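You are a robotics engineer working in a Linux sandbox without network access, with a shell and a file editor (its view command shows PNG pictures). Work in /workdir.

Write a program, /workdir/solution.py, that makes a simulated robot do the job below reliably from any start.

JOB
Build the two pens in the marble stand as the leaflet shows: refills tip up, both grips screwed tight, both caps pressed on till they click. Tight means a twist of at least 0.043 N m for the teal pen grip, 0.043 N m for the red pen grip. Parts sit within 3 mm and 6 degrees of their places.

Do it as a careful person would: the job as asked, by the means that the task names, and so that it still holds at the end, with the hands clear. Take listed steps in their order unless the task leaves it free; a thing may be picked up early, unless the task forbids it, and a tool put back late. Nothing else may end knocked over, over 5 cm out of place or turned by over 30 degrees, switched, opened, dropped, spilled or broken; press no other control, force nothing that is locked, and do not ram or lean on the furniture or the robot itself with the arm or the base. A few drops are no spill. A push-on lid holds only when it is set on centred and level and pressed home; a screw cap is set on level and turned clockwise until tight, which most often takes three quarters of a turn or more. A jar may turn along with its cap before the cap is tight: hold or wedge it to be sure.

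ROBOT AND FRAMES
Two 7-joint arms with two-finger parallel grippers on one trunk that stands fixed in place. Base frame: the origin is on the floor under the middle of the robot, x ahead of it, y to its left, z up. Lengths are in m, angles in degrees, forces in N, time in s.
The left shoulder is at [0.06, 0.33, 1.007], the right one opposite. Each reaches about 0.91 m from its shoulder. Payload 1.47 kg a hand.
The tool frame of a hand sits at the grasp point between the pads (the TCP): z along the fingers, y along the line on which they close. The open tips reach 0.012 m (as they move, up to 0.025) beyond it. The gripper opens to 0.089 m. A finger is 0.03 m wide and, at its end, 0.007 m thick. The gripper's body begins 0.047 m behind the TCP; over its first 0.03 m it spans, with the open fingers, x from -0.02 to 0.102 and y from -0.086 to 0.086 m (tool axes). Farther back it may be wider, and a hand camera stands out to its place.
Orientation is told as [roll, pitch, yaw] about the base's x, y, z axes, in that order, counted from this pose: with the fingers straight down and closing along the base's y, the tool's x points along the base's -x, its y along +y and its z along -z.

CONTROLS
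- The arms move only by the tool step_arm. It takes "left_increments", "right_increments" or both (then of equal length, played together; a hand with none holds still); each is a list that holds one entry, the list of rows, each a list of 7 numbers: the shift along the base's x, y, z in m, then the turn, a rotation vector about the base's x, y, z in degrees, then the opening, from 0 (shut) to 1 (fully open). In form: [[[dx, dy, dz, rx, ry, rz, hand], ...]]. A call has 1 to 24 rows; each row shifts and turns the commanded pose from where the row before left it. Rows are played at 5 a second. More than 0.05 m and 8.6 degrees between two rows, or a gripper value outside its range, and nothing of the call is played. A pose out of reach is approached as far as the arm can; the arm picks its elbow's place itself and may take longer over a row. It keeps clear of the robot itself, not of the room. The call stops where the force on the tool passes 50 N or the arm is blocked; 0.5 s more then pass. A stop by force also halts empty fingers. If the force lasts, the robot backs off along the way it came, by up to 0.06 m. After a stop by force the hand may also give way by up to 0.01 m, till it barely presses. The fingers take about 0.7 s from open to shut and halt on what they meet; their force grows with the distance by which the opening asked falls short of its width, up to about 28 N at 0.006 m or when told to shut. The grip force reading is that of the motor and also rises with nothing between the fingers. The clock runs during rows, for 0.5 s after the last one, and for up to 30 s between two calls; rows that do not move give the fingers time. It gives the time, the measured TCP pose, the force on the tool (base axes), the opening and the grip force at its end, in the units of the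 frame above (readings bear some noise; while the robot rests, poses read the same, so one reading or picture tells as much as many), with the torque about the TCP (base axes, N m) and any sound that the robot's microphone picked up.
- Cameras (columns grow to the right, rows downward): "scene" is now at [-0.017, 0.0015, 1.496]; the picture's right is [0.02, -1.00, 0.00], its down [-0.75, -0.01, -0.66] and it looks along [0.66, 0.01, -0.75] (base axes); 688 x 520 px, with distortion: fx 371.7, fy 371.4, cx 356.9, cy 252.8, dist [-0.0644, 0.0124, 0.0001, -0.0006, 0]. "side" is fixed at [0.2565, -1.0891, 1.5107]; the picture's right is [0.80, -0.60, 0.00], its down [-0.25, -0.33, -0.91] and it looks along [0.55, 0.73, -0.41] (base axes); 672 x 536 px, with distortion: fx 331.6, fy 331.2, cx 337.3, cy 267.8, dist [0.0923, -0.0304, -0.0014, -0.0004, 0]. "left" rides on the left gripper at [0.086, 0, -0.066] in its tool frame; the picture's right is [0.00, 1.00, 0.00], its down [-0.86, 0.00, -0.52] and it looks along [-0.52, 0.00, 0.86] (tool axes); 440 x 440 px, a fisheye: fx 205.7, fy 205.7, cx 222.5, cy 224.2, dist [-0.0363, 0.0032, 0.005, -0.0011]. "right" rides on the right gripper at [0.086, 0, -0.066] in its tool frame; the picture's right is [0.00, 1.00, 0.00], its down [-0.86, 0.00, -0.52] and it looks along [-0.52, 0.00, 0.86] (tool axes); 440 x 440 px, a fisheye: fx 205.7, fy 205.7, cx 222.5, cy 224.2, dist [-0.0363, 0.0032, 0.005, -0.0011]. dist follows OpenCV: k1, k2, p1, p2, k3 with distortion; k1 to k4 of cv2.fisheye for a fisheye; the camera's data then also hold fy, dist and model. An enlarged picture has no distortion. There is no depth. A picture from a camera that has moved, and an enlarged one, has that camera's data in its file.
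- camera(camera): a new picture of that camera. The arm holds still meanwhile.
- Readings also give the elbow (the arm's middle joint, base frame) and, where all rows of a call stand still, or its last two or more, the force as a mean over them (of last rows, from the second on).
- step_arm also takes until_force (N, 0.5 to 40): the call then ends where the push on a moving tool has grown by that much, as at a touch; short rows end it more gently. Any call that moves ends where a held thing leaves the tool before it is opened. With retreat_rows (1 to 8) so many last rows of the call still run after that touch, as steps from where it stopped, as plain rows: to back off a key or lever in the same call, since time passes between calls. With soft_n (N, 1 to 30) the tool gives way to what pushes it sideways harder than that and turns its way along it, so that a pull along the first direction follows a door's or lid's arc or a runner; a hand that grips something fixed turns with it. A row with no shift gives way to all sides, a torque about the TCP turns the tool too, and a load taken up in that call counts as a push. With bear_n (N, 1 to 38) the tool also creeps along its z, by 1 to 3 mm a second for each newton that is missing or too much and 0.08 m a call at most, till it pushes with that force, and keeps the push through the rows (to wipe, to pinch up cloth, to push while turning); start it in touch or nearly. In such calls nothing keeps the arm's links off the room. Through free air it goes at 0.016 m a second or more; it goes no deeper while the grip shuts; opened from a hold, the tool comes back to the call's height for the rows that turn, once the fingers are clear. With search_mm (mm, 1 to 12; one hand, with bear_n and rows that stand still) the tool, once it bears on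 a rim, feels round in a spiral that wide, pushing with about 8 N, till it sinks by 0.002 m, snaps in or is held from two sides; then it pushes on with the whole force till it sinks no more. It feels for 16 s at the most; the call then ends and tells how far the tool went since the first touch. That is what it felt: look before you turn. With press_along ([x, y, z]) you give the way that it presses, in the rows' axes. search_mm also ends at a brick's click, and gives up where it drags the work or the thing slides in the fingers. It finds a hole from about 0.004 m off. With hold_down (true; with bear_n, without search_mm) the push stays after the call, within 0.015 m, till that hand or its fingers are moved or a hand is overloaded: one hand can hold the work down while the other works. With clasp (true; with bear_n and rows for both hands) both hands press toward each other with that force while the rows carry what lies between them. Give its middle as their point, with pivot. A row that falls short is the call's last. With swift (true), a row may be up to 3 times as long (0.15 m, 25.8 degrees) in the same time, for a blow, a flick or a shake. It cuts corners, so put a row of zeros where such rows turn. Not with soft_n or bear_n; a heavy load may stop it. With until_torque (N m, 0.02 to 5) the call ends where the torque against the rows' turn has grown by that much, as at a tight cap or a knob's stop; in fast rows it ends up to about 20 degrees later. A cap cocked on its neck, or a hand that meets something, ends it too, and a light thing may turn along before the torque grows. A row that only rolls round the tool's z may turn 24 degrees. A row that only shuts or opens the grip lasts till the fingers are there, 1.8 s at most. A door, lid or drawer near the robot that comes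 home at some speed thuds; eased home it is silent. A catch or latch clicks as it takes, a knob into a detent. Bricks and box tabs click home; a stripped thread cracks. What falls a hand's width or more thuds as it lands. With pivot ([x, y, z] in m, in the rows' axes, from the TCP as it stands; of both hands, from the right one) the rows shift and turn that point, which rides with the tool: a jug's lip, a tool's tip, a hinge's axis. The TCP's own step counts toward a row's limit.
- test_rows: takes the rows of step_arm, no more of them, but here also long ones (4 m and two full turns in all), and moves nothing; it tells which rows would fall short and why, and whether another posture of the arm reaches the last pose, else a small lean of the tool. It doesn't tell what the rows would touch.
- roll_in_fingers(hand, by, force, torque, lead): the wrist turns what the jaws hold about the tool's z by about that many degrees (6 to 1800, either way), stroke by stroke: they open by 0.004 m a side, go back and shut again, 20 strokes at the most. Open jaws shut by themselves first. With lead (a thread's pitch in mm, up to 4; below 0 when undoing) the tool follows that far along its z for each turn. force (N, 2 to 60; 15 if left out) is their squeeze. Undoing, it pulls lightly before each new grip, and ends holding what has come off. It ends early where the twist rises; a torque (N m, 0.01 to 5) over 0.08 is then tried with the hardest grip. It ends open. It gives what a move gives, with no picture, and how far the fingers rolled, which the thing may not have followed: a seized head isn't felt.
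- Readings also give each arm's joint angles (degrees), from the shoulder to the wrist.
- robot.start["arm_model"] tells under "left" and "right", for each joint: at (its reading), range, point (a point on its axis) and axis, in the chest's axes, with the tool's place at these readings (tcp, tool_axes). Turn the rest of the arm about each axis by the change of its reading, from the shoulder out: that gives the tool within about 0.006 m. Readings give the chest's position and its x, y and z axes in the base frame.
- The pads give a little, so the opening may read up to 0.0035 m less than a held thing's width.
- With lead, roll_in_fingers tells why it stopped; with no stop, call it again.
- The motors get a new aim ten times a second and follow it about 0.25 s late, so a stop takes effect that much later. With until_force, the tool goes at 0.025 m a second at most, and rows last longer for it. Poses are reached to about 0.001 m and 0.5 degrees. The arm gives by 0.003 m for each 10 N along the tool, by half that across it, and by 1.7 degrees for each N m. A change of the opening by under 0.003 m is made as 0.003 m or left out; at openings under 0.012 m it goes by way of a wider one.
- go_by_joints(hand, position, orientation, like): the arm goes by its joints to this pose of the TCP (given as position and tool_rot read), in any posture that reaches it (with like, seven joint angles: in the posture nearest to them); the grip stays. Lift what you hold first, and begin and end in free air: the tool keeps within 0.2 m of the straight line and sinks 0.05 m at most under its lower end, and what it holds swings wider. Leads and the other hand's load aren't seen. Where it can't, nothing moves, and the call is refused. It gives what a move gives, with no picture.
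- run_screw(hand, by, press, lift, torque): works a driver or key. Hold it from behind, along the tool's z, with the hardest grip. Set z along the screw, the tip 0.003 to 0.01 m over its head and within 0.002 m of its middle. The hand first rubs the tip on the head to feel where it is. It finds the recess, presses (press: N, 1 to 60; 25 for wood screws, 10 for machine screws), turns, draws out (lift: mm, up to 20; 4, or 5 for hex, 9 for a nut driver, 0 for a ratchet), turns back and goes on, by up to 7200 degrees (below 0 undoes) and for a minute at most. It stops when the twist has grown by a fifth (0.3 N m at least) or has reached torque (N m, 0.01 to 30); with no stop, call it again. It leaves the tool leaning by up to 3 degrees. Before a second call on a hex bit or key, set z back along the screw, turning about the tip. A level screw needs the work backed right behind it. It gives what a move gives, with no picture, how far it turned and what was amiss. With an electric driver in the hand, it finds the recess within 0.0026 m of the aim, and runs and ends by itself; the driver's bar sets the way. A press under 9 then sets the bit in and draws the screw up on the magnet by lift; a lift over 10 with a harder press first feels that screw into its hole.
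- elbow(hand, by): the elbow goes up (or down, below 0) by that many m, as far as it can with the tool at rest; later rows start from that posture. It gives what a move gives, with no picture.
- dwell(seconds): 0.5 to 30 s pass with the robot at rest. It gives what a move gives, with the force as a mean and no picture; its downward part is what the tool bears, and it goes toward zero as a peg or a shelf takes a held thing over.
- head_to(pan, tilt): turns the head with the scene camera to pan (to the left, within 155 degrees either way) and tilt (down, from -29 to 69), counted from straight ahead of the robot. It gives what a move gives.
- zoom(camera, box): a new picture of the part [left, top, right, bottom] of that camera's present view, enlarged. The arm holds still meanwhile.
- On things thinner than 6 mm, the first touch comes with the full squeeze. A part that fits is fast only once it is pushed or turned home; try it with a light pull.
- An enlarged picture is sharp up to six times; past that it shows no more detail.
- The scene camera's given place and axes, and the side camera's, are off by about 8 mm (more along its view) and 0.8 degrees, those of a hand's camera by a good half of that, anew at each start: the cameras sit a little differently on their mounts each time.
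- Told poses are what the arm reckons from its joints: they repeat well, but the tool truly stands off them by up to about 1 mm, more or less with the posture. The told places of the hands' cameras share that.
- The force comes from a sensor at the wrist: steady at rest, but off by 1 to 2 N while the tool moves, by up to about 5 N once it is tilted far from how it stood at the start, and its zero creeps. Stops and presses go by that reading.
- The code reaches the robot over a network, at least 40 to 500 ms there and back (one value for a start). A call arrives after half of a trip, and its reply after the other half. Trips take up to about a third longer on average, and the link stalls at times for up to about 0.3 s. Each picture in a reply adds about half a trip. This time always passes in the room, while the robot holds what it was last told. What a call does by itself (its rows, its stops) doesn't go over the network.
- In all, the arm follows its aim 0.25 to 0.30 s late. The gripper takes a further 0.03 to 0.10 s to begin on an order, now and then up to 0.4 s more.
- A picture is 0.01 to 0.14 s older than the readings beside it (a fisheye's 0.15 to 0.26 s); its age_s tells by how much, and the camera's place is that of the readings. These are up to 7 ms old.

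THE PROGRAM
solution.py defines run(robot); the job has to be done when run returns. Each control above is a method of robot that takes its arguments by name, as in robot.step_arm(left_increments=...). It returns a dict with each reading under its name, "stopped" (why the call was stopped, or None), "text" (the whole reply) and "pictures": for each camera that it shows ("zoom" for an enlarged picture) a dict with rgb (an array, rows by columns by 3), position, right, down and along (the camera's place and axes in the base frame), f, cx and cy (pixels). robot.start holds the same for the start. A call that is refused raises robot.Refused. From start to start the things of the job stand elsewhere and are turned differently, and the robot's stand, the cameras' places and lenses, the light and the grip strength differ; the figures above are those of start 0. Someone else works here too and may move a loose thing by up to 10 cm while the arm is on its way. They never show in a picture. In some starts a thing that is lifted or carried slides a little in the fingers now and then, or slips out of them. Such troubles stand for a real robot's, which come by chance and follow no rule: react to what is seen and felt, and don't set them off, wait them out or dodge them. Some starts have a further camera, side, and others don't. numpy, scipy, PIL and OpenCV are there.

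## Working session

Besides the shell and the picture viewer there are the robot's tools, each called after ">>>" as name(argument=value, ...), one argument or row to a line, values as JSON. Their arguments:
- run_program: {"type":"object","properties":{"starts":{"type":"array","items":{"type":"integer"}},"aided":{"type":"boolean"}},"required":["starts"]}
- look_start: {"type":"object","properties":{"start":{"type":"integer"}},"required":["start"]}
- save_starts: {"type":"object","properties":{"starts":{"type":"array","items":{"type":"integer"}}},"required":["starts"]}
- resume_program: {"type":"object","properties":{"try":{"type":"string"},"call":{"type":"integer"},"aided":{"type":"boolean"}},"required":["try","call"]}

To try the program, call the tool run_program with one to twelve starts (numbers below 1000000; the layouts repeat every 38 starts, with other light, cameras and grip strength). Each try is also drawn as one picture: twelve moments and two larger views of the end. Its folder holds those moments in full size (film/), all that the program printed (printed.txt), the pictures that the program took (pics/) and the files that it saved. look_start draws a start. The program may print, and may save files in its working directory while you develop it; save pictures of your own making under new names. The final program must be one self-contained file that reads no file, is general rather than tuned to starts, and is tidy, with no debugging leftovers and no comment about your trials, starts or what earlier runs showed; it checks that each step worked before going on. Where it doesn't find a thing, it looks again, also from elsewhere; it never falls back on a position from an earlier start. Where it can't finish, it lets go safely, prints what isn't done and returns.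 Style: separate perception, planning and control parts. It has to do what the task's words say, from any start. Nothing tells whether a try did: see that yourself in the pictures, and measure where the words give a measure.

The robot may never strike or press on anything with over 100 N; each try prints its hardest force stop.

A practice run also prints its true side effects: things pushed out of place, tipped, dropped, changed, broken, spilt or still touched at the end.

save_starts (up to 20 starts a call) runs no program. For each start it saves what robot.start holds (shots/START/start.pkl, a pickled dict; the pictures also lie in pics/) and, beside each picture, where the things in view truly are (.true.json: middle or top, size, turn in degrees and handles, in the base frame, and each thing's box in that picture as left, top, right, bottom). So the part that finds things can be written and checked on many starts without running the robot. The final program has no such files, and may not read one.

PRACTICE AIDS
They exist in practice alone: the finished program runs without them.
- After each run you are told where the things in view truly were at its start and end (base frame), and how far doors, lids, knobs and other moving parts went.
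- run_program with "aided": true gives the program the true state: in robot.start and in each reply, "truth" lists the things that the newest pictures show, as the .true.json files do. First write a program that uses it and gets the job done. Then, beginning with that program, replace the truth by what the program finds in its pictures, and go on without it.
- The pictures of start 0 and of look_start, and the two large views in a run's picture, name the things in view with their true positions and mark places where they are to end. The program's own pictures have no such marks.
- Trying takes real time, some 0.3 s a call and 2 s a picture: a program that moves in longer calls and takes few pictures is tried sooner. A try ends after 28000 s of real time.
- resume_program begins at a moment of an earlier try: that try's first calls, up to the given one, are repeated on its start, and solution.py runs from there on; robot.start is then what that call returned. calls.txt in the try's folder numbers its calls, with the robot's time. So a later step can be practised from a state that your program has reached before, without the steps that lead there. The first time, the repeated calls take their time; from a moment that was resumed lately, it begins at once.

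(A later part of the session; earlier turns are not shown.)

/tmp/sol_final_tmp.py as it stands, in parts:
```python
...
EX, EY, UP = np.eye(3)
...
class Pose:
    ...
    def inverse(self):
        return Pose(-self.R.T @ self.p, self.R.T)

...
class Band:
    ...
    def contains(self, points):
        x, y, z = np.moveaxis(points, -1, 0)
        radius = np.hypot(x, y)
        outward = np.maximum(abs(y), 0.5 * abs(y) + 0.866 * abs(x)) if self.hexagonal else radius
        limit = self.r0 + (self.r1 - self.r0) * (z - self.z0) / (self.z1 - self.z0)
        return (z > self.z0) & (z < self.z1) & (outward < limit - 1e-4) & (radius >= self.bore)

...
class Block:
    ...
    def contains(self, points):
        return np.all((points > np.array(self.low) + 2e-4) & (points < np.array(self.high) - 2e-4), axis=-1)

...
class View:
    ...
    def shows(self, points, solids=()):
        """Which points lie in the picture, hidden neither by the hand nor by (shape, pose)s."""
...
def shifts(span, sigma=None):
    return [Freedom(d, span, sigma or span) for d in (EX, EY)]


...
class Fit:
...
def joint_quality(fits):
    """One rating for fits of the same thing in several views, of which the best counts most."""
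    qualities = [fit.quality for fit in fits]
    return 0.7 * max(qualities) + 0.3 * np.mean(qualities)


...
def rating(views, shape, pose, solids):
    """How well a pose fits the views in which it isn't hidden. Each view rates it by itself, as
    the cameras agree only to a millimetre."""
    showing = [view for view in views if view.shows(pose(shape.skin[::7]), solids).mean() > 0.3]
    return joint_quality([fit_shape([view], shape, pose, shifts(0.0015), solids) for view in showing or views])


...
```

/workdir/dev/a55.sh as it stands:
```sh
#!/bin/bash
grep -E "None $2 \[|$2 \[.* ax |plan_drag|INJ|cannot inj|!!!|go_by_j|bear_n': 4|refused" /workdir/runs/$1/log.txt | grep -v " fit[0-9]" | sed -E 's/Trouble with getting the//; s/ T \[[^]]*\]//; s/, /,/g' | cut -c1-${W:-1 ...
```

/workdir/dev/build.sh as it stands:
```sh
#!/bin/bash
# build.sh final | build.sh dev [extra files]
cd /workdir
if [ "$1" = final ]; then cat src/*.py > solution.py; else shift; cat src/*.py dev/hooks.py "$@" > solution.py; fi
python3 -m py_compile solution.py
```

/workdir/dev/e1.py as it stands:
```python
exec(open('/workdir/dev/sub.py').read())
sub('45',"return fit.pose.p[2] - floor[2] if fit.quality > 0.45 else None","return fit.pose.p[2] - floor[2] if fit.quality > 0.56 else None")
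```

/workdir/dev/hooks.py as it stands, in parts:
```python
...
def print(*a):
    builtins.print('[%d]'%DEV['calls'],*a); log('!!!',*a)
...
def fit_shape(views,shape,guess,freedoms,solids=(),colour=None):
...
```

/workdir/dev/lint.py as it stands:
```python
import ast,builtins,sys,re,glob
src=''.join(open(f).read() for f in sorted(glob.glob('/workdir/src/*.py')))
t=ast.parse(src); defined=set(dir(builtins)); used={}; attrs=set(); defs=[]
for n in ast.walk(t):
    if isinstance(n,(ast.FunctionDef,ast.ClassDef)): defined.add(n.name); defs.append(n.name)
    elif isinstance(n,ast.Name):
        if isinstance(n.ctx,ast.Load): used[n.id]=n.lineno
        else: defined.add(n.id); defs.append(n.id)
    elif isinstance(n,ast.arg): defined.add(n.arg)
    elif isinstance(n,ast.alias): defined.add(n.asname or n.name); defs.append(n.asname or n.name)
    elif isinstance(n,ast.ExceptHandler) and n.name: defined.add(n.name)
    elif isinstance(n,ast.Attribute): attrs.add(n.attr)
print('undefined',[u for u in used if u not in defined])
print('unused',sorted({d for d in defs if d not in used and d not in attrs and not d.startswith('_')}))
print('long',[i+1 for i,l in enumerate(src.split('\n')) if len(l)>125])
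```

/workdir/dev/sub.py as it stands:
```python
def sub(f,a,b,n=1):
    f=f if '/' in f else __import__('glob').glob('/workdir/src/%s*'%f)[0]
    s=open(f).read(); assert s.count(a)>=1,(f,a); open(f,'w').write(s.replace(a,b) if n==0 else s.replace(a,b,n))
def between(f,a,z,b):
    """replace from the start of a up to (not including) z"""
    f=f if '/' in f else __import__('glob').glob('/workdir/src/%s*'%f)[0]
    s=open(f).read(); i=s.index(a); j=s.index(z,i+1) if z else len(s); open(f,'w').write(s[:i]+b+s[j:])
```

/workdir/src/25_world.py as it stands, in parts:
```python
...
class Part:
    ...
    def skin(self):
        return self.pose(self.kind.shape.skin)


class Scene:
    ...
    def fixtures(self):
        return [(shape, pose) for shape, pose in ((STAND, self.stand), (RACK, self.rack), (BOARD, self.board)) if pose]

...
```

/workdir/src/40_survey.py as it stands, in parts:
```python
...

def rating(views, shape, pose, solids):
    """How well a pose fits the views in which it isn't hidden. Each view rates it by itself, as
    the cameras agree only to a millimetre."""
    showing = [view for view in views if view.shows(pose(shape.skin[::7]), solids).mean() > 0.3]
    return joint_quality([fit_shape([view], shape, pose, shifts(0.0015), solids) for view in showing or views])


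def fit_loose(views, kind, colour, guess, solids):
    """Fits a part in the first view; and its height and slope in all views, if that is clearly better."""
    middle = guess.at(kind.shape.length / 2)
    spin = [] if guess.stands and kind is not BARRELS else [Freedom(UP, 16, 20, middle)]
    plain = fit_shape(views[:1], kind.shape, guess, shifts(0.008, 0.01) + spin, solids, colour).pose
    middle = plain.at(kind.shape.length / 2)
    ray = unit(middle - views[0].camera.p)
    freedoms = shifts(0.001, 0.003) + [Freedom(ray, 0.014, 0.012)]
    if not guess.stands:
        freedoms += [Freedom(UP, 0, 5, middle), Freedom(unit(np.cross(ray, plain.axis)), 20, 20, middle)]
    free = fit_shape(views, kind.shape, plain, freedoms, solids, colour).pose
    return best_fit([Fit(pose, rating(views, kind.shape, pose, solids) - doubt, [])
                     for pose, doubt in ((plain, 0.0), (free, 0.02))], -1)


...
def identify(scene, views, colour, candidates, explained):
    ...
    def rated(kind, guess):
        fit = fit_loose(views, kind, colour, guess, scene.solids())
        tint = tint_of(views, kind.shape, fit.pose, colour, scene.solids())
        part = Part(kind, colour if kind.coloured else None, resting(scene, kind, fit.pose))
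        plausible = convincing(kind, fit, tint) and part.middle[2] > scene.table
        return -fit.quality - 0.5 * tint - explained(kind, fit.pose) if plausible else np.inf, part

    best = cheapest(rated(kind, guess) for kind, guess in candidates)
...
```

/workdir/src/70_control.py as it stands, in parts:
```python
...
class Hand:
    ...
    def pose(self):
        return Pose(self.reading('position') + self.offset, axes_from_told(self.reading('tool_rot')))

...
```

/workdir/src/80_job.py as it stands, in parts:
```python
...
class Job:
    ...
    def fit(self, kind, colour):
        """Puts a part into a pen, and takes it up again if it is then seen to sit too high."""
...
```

```bash
cd /workdir; dev/a55.sh 042_start304 ring | head -50
```

```text
      None ring [572.2,-35.3,744.2] ax [0. 0. 1.]
[166 366] INJECTED 0.0 0.097 0.034
[168 369] !!!  red pen's ring put in place: injected at 0.0 0.097 from 0.034.
      None ring [701.0,85.7,744.2] ax [0. 0. 1.]
[192 429] << plan_drag ('left',[685.7,94.0,774.7],25,[-34.5,28.9,0.0])
[197 459]    . l 18 {'bear_n': 4,'press_along': [0,0,-1]} [654.1,121.0,766.0] F [2.3,-0.3,4.6] op 0.0 q [7,48,6,82,24,56,-4] 
[197 459] !!!  red pen's ring put in place: the part had to be drawn into the open first.
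      None ring [688.9,93.0,749.5] ax [-0.89  0.46  0.  ]
[231 529] << plan_drag ('left',[700.7,94.4,784.4],15,[-42.3,15.4,0.0])
[237 560]    . l 19 {'bear_n': 4,'press_along': [0,0,-1]} [661.0,111.2,771.5] F [2.0,1.6,2.8] op 0.0 q [11,42,8,92,13,40,6] 
[237 560] !!!  red pen's ring put in place: the part had to be drawn into the open first.
      None ring [669.9,98.7,744.2] ax [0. 0. 1.]
[279 663] INJECTED 0.0 -0.099 0.03
[281 667] !!!  red pen's ring put in place: injected at 0.0 -0.099 from 0.030.
      None ring [481.7,-296.6,750.2] ax [ 0.    0.98 -0.19]
[325 751] !!!  red pen's ring put in place: the ring is not where it was.
      None ring [668.6,-116.8,744.2] ax [0. 0. 1.]
[355 814] << plan_drag ('right',[652.1,-123.2,774.7],25,[-42.3,-15.4,0.0])
[360 839]    . r 19 {'bear_n': 4,'press_along': [0,0,-1]} [613.3,-138.5,765.6] F [3.1,1.3,4.7] op 0.0 q [-3,41,17,97,19,48,-2] 
[360 839] !!!  red pen's ring put in place: the part had to be drawn into the open first.
      None ring [655.6,-116.1,749.5] ax [-0.99 -0.11 -0.  ]
[402 935] << plan_drag ('left',[655.1,-127.8,785.5],15,[-42.3,-15.4,0.0])
[409 970]    . l 19 {'bear_n': 4,'press_along': [0,0,-1]} [615.8,-144.5,775.0] F [2.4,0.1,3.6] op 0.0 q [36,56,9,69,-19,42,-29] 
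[409 970] !!!  red pen's ring put in place: the part had to be drawn into the open first.
      None ring [646.2,-119.4,744.2] ax [0. 0. 1.]
[446 1058] << plan_drag ('left',[645.3,-130.1,774.9],15,[-45.0,0.0,0.0])
[451 1091]    . l 19 {'bear_n': 4,'press_along': [0,0,-1]} [601.9,-129.8,772.9] F [1.8,-0.4,3.0] op 0.0 q [37,53,8,74,-22,42,-11] 
[451 1091] !!!  red pen's ring put in place: the part had to be drawn into the open first.
      None ring [600.1,-120.5,744.2] ax [0. 0. 1.]
[492 1183] INJECTED -0.052 0.06 0.038000000000000006
[494 1186] !!!  red pen's ring put in place: injected at -0.052 0.06 from 0.038.
      None ring [617.1,46.6,744.2] ax [0. 0. 1.]
[519 1242] << plan_drag ('left',[602.5,36.6,774.3],45,[-22.5,-39.0,0.0])
[524 1276]    . l 19 {'bear_n': 4,'press_along': [0,0,-1]} [582.1,0.4,765.5] F [1.7,2.7,4.3] op 0.0 q [41,40,-6,125,8,-30,-58] 
[524 1276] !!!  red pen's ring put in place: the part had to be drawn into the open first.
      None ring [610.3,27.5,749.5] ax [0.45 0.89 0.  ]
[560 1360] << plan_drag ('right',[599.0,21.5,785.8],55,[-22.5,-39.0,0.0])
[565 1393]    . r 19 {'bear_n': 4,'press_along': [0,0,-1]} [577.7,-13.7,766.4] F [2.5,2.7,4.7] op 0.0 q [56,52,-32,127,-15,-52,1] 
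[565 1393] !!!  red pen's ring put in place: the part had to be drawn into the open first.
      None ring [606.8,25.4,744.2] ax [0. 0. 1.]
[605 1490] INJECTED 0.03 0.097 0.046
[607 1493] !!!  red pen's ring put in place: injected at 0.03 0.097 from 0.046.
      None ring [701.6,80.5,744.2] ax [0. 0. 1.]
[631 1552] << plan_drag ('left',[705.6,97.4,773.8],15,[-22.5,39.0,0.0])
[637 1586]    . l 18 {'bear_n': 4,'press_along': [0,0,-1]} [683.8,135.3,765.3] F [0.9,-2.5,3.8] op 0.0 q [13,42,4,98,-3,26,78] 
[637 1586] !!!  red pen's ring put in place: the part had to be drawn into the open first.
      None ring [714.5,95.0,749.5] ax [-0.16  0.99  0.  ]
[691 1720] INJECTED 0.055 0.0 0.098
[693 1723] !!!  red pen's ring put in place: injected at 0.055 0.0 from 0.098.
[696 1736] !!! Not done: the red pen's ring put in place.
```

```bash
cd /workdir; python - <<'E'
import pickle
for run,n,word in (('034_start295',473,'cap'),('028_start208',408,'grip')):
    D=pickle.load(open('runs/%s/dev.pkl'%run,'rb')); V=D['views']
    print(run,sorted({(t['name'],tuple(t['centre']),t['tilt']) for k in V if n-4<k<n+40 for t in V[k]['truth'] if word in t['name']}))
    print([k for k in V if n-4<k<n+25])
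E
grep -E "cap \[" runs/034_start295/log.txt | tail -5;  grep -E "grip \[" runs/028_start208/log.txt | tail -3;
```

```text
034_start295 [('red pen cap', (0.634, 0.016, 0.748), 90), ('teal pen cap', (0.725, -0.016, 0.882), 15)]
[470, 471, 472, 473, 474, 475, 476, 477, 478, 479, 480, 481, 484, 485, 486, 487, 488, 489, 490, 491, 492, 493, 494, 495]
028_start208 [('red pen grip', (0.584, 0.283, 0.78), 0), ('teal pen grip', (0.611, 0.342, 0.774), 90)]
[405, 406, 407, 408, 409, 410, 411, 412, 413, 414, 418, 420, 422, 427, 428, 429, 430, 431, 432]
      red cap [634.0, 15.3, 748.2] ax [-0.05 -1.   -0.  ]
      red cap [633.8, 15.3, 748.2] ax [-0.08 -1.   -0.  ]
      red cap [632.7, 15.7, 748.2] ax [-0.08 -1.    0.  ]
      red cap [634.0, 15.3, 748.2] ax [-0.07 -1.    0.  ]
      red cap [633.8, 15.1, 748.2] ax [-0.07 -1.    0.  ]
      red grip [584.7, 282.7, 780.0] ax [0. 0. 1.]
      red grip [584.9, 282.8, 780.0] ax [0. 0. 1.]
      teal grip [611.2, 341.4, 773.7] ax [ 0.17  0.99 -0.  ]
```

```bash
cd /workdir; timeout 400 python dev/t_id.py 028_start208 400 1 grip 2>&1 | cut -c1-170; grep "'stand'" runs/028_start208/log.txt | tail -2 | cut -c1-220
```

```text
408 truth {((0.584, 0.283, 0.78), -117.0, 0), ((0.611, 0.342, 0.774), -10.0, 90)}
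    [409, 410] grip q0.59 tint 0.89 [612. 358. 731.] [-0.28 -0.94  0.2 ] [0.61, 0.0]
    [409, 410] grip q1.00 tint 0.98 [613. 354. 746.] [0.18 0.98 0.  ] [1.0, 0.0]
    [409, 410] grip q0.69 tint 0.53 [612. 346. 766.] [0. 0. 1.] [0.51, 0.75]
    [409, 410] grip q0.53 tint 0.79 [610. 339. 774.] [-0.29 -0.96  0.  ] [0.39, 0.56]
    [409, 410] grip q0.91 tint 0.90 [611. 341. 774.] [0.19 0.98 0.  ] [0.84, 0.93]
  -> (array([613.1, 353.5, 745.7]), array([0.18, 0.98, 0.  ]))
    [409, 410] grip q0.72 tint 0.46 [584. 290. 773.] [0. 0. 1.] [0.18, 0.84]
    [409, 410] grip q0.84 tint 0.34 [584. 281. 787.] [0. 0. 1.] [0.92, 0.36]
  -> (array([584.2, 280.7, 787. ]), array([0., 0., 1.]))
      [('stand', [769.4, 84.3, 740.0], -0.2), ('leaflet', [890.3, 103.6, 740.0], -1.0), ('rack', [645.5, 280.3, 740.0], -27.6), ('board', [719.6, -100.3, 740.0], -0.2)]
      [('stand', [769.4, 84.3, 740.0], -0.2), ('leaflet', [889.3, 103.8, 740.0], -1.0), ('rack', [645.7, 280.3, 740.0], -27.6), ('board', [719.9, -100.5, 740.0], -0.2)]
```

```bash
cd /workdir; python dev/show.py 028_start208 410 411 412 413 414 418 >/dev/null; cat src/30_vision.py
```

```text
# ======================================================================================
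# Perception: pictures and the fitting of shapes to their edges
# ======================================================================================

def sample(image, pixels):
    """Bilinear samples of an image at pixels of any leading shape; zero outside."""
    flat = np.asarray(pixels, np.float32).reshape(-1, 2)
    padded = np.zeros((-(-len(flat) // 1024) * 1024, 2), np.float32)
    padded[:len(flat)] = flat
    values = cv2.remap(image, padded.reshape(-1, 1024, 2), None, cv2.INTER_LINEAR)
    return values.reshape(len(padded), -1)[:len(flat)].reshape(*np.shape(pixels)[:-1], -1)


class View:
    """An undistorted picture from a hand camera, with the camera's and the tool's poses."""

    def __init__(self, rgb, f, centre, camera, tool, opening):
        self.rgb, self.f, self.centre = rgb.astype(np.float32), f, np.array(centre)
        self.camera, self.tool, self.opening = camera, tool, opening
        self.size = np.array(rgb.shape[1::-1])
        self._slopes = {}

    def project(self, points):
        local = (points - self.camera.p) @ self.camera.R
        return self.centre + self.f * local[..., :2] / np.maximum(local[..., 2:], 1e-3)

    def at_height(self, pixels, height):
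        plane = (np.asarray(pixels, float) - self.centre) / self.f
        rays = np.concatenate([plane, np.ones_like(plane[..., :1])], -1) @ self.camera.R.T
        return self.camera.p + rays * (height - self.camera.p[2]) / rays[..., 2:]

    def pixel_size(self, point):
        return float((point - self.camera.p) @ self.camera.axis / self.f)

    @cached_property
    def tints(self):
        """For each colour that matters, how much each pixel has it, from 0 to 1."""
        smooth = cv2.GaussianBlur(self.rgb, (0, 0), 0.8)
        r, g, b = np.moveaxis(smooth / (smooth.max(axis=2, keepdims=True) + 12), 2, 0)
        return {'teal': ramp(np.minimum(g, b) - r - 0.6 * abs(g - b), 0.15, 0.35),
                'red': ramp(r - np.maximum(g, b) - 1.2 * np.maximum(g - b, 0), 0.12, 0.32),
                'blue': ramp(b - np.maximum(r, g) - np.maximum(g - r, 0), 0.08, 0.22),
                'gold': ramp(np.minimum(r, g) - b, 0.15, 0.40),
                'wood': ramp(np.minimum(r - g, g - b), 0.03, 0.08) * ramp(g, 0.5, 0.6)}

    def slopes(self, blur):
        """Colour gradients along columns and rows, scaled so that a step reads as its height."""
        if blur not in self._slopes:
            smooth = cv2.GaussianBlur(np.sqrt(self.rgb + 4), (0, 0), blur)
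            gain = 2.5 * np.hypot(blur, 1.0) / 8
            self._slopes[blur] = [gain * cv2.Sobel(smooth, cv2.CV_32F, *d) for d in ((1, 0), (0, 1))]
        return self._slopes[blur]

    def contrast(self, pixels, normals, blur):
        """Colour steps across and along the edges that have these normals."""
        return steps_across(*(sample(slope, pixels) for slope in self.slopes(blur)), normals)

    def normals(self, points, tangents):
        along = unit(self.project(points + 1e-4 * tangents) - self.project(points))
        return along[..., ::-1] * [1, -1]

    def shows(self, points, solids=()):
        """Which points lie in the picture, hidden neither by the hand nor by (shape, pose)s."""
        pixels = self.project(points)
        seen = np.all((pixels > 3) & (pixels < self.size - 4), axis=-1)
        toward_eye = unit(self.camera.p - points)[:, None]
        steps = np.r_[np.arange(0.0006, 0.012, 0.0006), np.arange(0.012, 0.14, 0.002)]
        rays = points[:, None] + steps[:, None] * toward_eye
        for shape, pose in solids:
            local = pose.inverse(rays)
            near = np.all((local > shape.skin.min(axis=0)) & (local < shape.skin.max(axis=0)), axis=-1)
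            near[near] = shape.contains(local[near])
            seen &= ~near.any(axis=1)
        steps = np.arange(0.04, 0.17, 0.003)
        before = steps < np.linalg.norm(points - self.camera.p, axis=-1)[:, None] + 0.001
        rays = self.tool.inverse(self.camera.p - steps[:, None] * toward_eye)
        gaps = box_distances(rays, gripper_boxes(self.opening)[:7])
        return seen & ~((gaps.min(axis=-1) < 0.0008) & before).any(axis=1)


def steps_across(gx, gy, normals):
    nx, ny = (normals[..., k:k + 1].astype(np.float32) for k in (0, 1))
    return np.linalg.norm(gx * nx + gy * ny, axis=-1), np.linalg.norm(gy * nx - gx * ny, axis=-1)


def edge_merit(across, along):
    """From 0 to 1: how clearly there is an edge that runs the expected way."""
    return np.maximum(across - 1.5 * along, 0) / (across + 1.0)


@dataclass(frozen=True)
class Freedom:
    """A way in which a pose is uncertain: a shift along, or a turn about, a direction."""
    direction: np.ndarray
    span: float             # how far to search, to both sides; zero leaves it to the refinement
    sigma: float            # the expected error
    pivot: np.ndarray = None


def shifts(span, sigma=None):
    return [Freedom(d, span, sigma or span) for d in (EX, EY)]


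def along_sight(view, point, span, sigma):
    return Freedom(unit(point - view.camera.p), span, sigma)


def displace(points, freedoms, amounts):
    """Points moved by rows of amounts, one for each freedom: turns first, then shifts."""
    amounts = np.atleast_2d(amounts)
    moved = np.broadcast_to(points, (len(amounts),) + points.shape)
    shift = np.zeros((len(amounts), 3))
    for freedom, amount in zip(freedoms, amounts.T):
        if freedom.pivot is None:
            shift += np.outer(amount, freedom.direction)
        elif amount.any():
            rotations = turn(np.outer(amount, freedom.direction))
            moved = freedom.pivot + (moved - freedom.pivot) @ rotations.transpose(0, 2, 1)
    return moved + shift[:, None]


def displaced_pose(pose, freedoms, amounts):
    frame = displace(pose(np.vstack([np.zeros(3), np.eye(3)])), freedoms, amounts)[0]
    return Pose(frame[0], (frame[1:] - frame[0]).T)


@dataclass
class Fit:
    pose: Pose
    quality: float          # the share of the expected edges that were found
    matches: list           # for each view: (view, points in the shape's frame, pixels, normals)


def visible_edges(view, shape, pose, solids):
    points, tangents = shape.edges(pose.inverse(view.camera.p), max(0.0006, 2 * view.pixel_size(pose.p)))
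    points, tangents = pose(points), tangents @ pose.R.T
    seen = view.shows(points, [(shape, pose), *solids])
    return points[seen], view.normals(points[seen], tangents[seen])


def visible_paint(view, shape, pose, colour, solids):
    bands = [(tint, pose(points)) for tint, points in shape.paint(pose.inverse(view.camera.p), colour)]
    seen = [(tint, points[view.shows(points, solids)]) for tint, points in bands if tint]
    return [(tint, points) for tint, points in seen if len(points)]


def tint_of(views, shape, pose, colour, solids=()):
    """From 0 to 1: how well the worst of a part's coloured bands shows its colour."""
    values = {}
    for view in views:
        for tint, points in visible_paint(view, shape, pose, colour, solids):
            values.setdefault(tint, []).extend(sample(view.tints[tint], view.project(points)))
    return float(min(map(np.mean, values.values()), default=0.0 if shape.painted else 1.0))


def search_grid(views, points, freedoms):
    """A grid over the freedoms' spans, and its pitch in pixels."""
    moves = [max(np.linalg.norm(view.project(displace(points, [f], [f.span])[0]) - view.project(points), axis=1).max()
                 for view in views) for f in freedoms]
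    pitch = 2.0
    while np.prod([2 * np.round(move / pitch) + 1 for move in moves]) > 9000:
        pitch += 0.5
    counts = [int(np.round(move / pitch)) for move in moves]
    axes = [np.arange(-count, count + 1) * f.span / max(count, 1) for f, count in zip(freedoms, counts)]
    return np.array(list(itertools.product(*axes))), pitch


def search_pose(views, shape, guess, freedoms, solids, colour):
    """The best pose on a grid over the freedoms' spans, and the grid's pitch in pixels."""
    edges = [(view, *visible_edges(view, shape, guess, solids)) for view in views]
    edges = [(view, points[::1 + len(points) // 120], normals[::1 + len(points) // 120])
             for view, points, normals in edges if len(points) >= 8]
    if not edges:
        return guess, 3.0
    grid, pitch = search_grid([view for view, _, _ in edges], edges[0][1], freedoms)
    scores = -0.01 * ((grid / [f.sigma for f in freedoms]) ** 2).sum(axis=1)
    for view, points, normals in edges:
        paint = visible_paint(view, shape, guess, colour, solids) if colour else ()
        for first in range(0, len(grid), 2000):
            chunk = slice(first, first + 2000)
            pixels = view.project(displace(points, freedoms, grid[chunk]))
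            scores[chunk] += edge_merit(*view.contrast(pixels, normals, max(1.2, 0.5 * pitch))).mean(axis=1)
            for tint, painted in paint:
                pixels = view.project(displace(painted, freedoms, grid[chunk]))
                scores[chunk] += 0.4 / len(paint) * sample(view.tints[tint], pixels).mean(axis=(1, 2))
    return displaced_pose(guess, freedoms, grid[np.argmax(scores)]), pitch


def match_edges(view, points, normals, reach):
    """For each edge point the pixel of a clear step within reach, and whether there is one."""
    offsets = np.arange(-reach - 1, reach + 1.01, 0.5)
    pixels = view.project(points)
    across, along = view.contrast(pixels[:, None] + offsets[:, None] * normals[:, None], normals[:, None], 1.0)
    middle = across[:, 1:-1]
    peaks = (middle >= across[:, :-2]) & (middle > across[:, 2:]) & (middle > 1.5 * along[:, 1:-1]) & (middle > 0.45)
    merit = peaks * np.sqrt(middle) * np.exp(-0.5 * (offsets[1:-1] / reach) ** 2)
    best, rows = merit.argmax(axis=1), np.arange(len(points))
    before, peak, after = (across[rows, best + k] for k in range(3))
    refined = offsets[best + 1] + 0.25 * (before - after) / np.minimum(before - 2 * peak + after, -1e-6)
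    found = merit[rows, best] > 0
    return pixels + np.where(found, refined, 0)[:, None] * normals, found


def fit_shape(views, shape, guess, freedoms, solids=(), colour=None):
    """Fits a shape's edges to the views: a grid search, then a robust refinement."""
    pose, pitch = search_pose(views, shape, guess, freedoms, solids, colour)
    sigmas = np.array([f.sigma for f in freedoms])
    so_far = np.zeros(len(freedoms))
    fit = Fit(pose, 0.0, [])
    for reach in (pitch + 1.5, 2.5, 2.0):
        matches, expected = [], 0
        for view in views:
            points, normals = visible_edges(view, shape, pose, solids)
            expected += len(points)
            if len(points):
                pixels, found = match_edges(view, points, normals, reach)
                matches.append((view, points[found], pixels[found], normals[found]))
        if sum(len(match[1]) for match in matches) < 12:
            return Fit(pose, 0.0, [])
        here = [f if f.pivot is None else replace(f, pivot=pose(guess.inverse(f.pivot))) for f in freedoms]

        def misses(x):
            return np.vstack([(view.project(displace(points, here, x * sigmas)[0]) - pixels) * normals
                              for view, points, pixels, normals in matches]).sum(axis=1)

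        def residuals(x):
            miss = misses(x)
            return np.r_[miss / (1 + miss ** 2) ** 0.25, 3 * (x + so_far)]

        x = least_squares(residuals, np.zeros(len(freedoms)), max_nfev=10).x
        local = [(view, pose.inverse(points), pixels, normals) for view, points, pixels, normals in matches]
        pose, so_far = displaced_pose(pose, here, x * sigmas), so_far + x
        fit = Fit(pose, float((abs(misses(x)) < 1.5).sum() / max(expected, 24)), local)
    return fit


def calibrate_camera(fits, felt=None):
    """Solves for the camera's offset on its mount from views of fixed things at one height.

    fits holds one list of Fits for each thing, all made with the same, uncorrected mount;
    felt is the things' height, if a touch has told it.
    Gives the correction in the camera's frame, the things' places and the scatter in pixels."""
    def unpack(x):
        places = [np.r_[x[7 + 2 * k:9 + 2 * k], x[6]] * 0.001 + start for k, start in enumerate(starts)]
        return Pose(x[:3] * 0.001, turn(x[3:6])), places

    def residuals(x):
        correction, places = unpack(x)
        rows = []
        for place, thing in zip(places, fits):
            for fit in thing:
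                view, points, pixels, normals = fit.matches[0]
                local = (view.camera @ correction).inverse(Pose(place, fit.pose.R)(points))
                miss = ((view.centre + view.f * local[:, :2] / local[:, 2:] - pixels) * normals).sum(axis=1)
                common = normals @ np.linalg.lstsq(normals, miss, rcond=None)[0]
                rows.append((miss - common + 0.12 * common) / np.sqrt(len(miss)) / 0.15)
        return np.concatenate(rows + [x[:3] / 8, x[3:6] / 0.6, x[6:7] / (0.1 if felt else 100)])

    height = felt or np.mean([fit.pose.p[2] for thing in fits for fit in thing])
    starts = [np.r_[np.mean([fit.pose.p[:2] for fit in thing], axis=0), height] for thing in fits]
    solution = least_squares(residuals, np.zeros(7 + 2 * len(fits)))
    return (*unpack(solution.x), float(np.sqrt(2 * solution.cost / sum(map(len, fits)))))
```

```bash
cd /workdir; cat > /tmp/e.py <<'E'
exec(open('dev/sub.py').read())
between('40','def rating','def fit_loose','''def rating(views, shape, pose, solids):
    """How well a pose fits the views; one in which it is hidden counts as middling. Each view rates
    it by itself, as the cameras agree only to a millimetre."""
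    return joint_quality([fit_shape([view], shape, pose, shifts(0.0015), solids)
                          if view.shows(pose(shape.skin[::7]), solids).mean() > 0.3 else Fit(pose, 0.45, [])
                          for view in views])


def buried(scene, part):
    """How much of a part's axis would lie inside the stand, the rack or the board."""
    axis = part.pose(np.outer(np.linspace(0.1, 0.9, 9), part.kind.shape.length * UP))
    return np.any([shape.contains(pose.inverse(axis)) for shape, pose in scene.fixtures()], axis=0).mean()


''')
sub('40',"        return -fit.quality - 0.5 * tint - explained(kind, fit.pose) if plausible else np.inf, part\n",
"        merit = fit.quality + 0.5 * tint + explained(kind, fit.pose) - buried(scene, part)\n        return -merit if plausible else np.inf, part\n")
E
python /tmp/e.py; timeout 400 python dev/t_id.py 028_start208 400 1 grip 2>&1 | grep -- "->"; python dev/lint.py | tail -5; dev/build.sh dev; cp -r src dev/src_v8
```

```text
  -> (array([611. , 341.2, 773.7]), array([0.19, 0.98, 0.  ]))
  -> (array([584.2, 280.7, 787. ]), array([0., 0., 1.]))
undefined []
unused ['run']
long []
```

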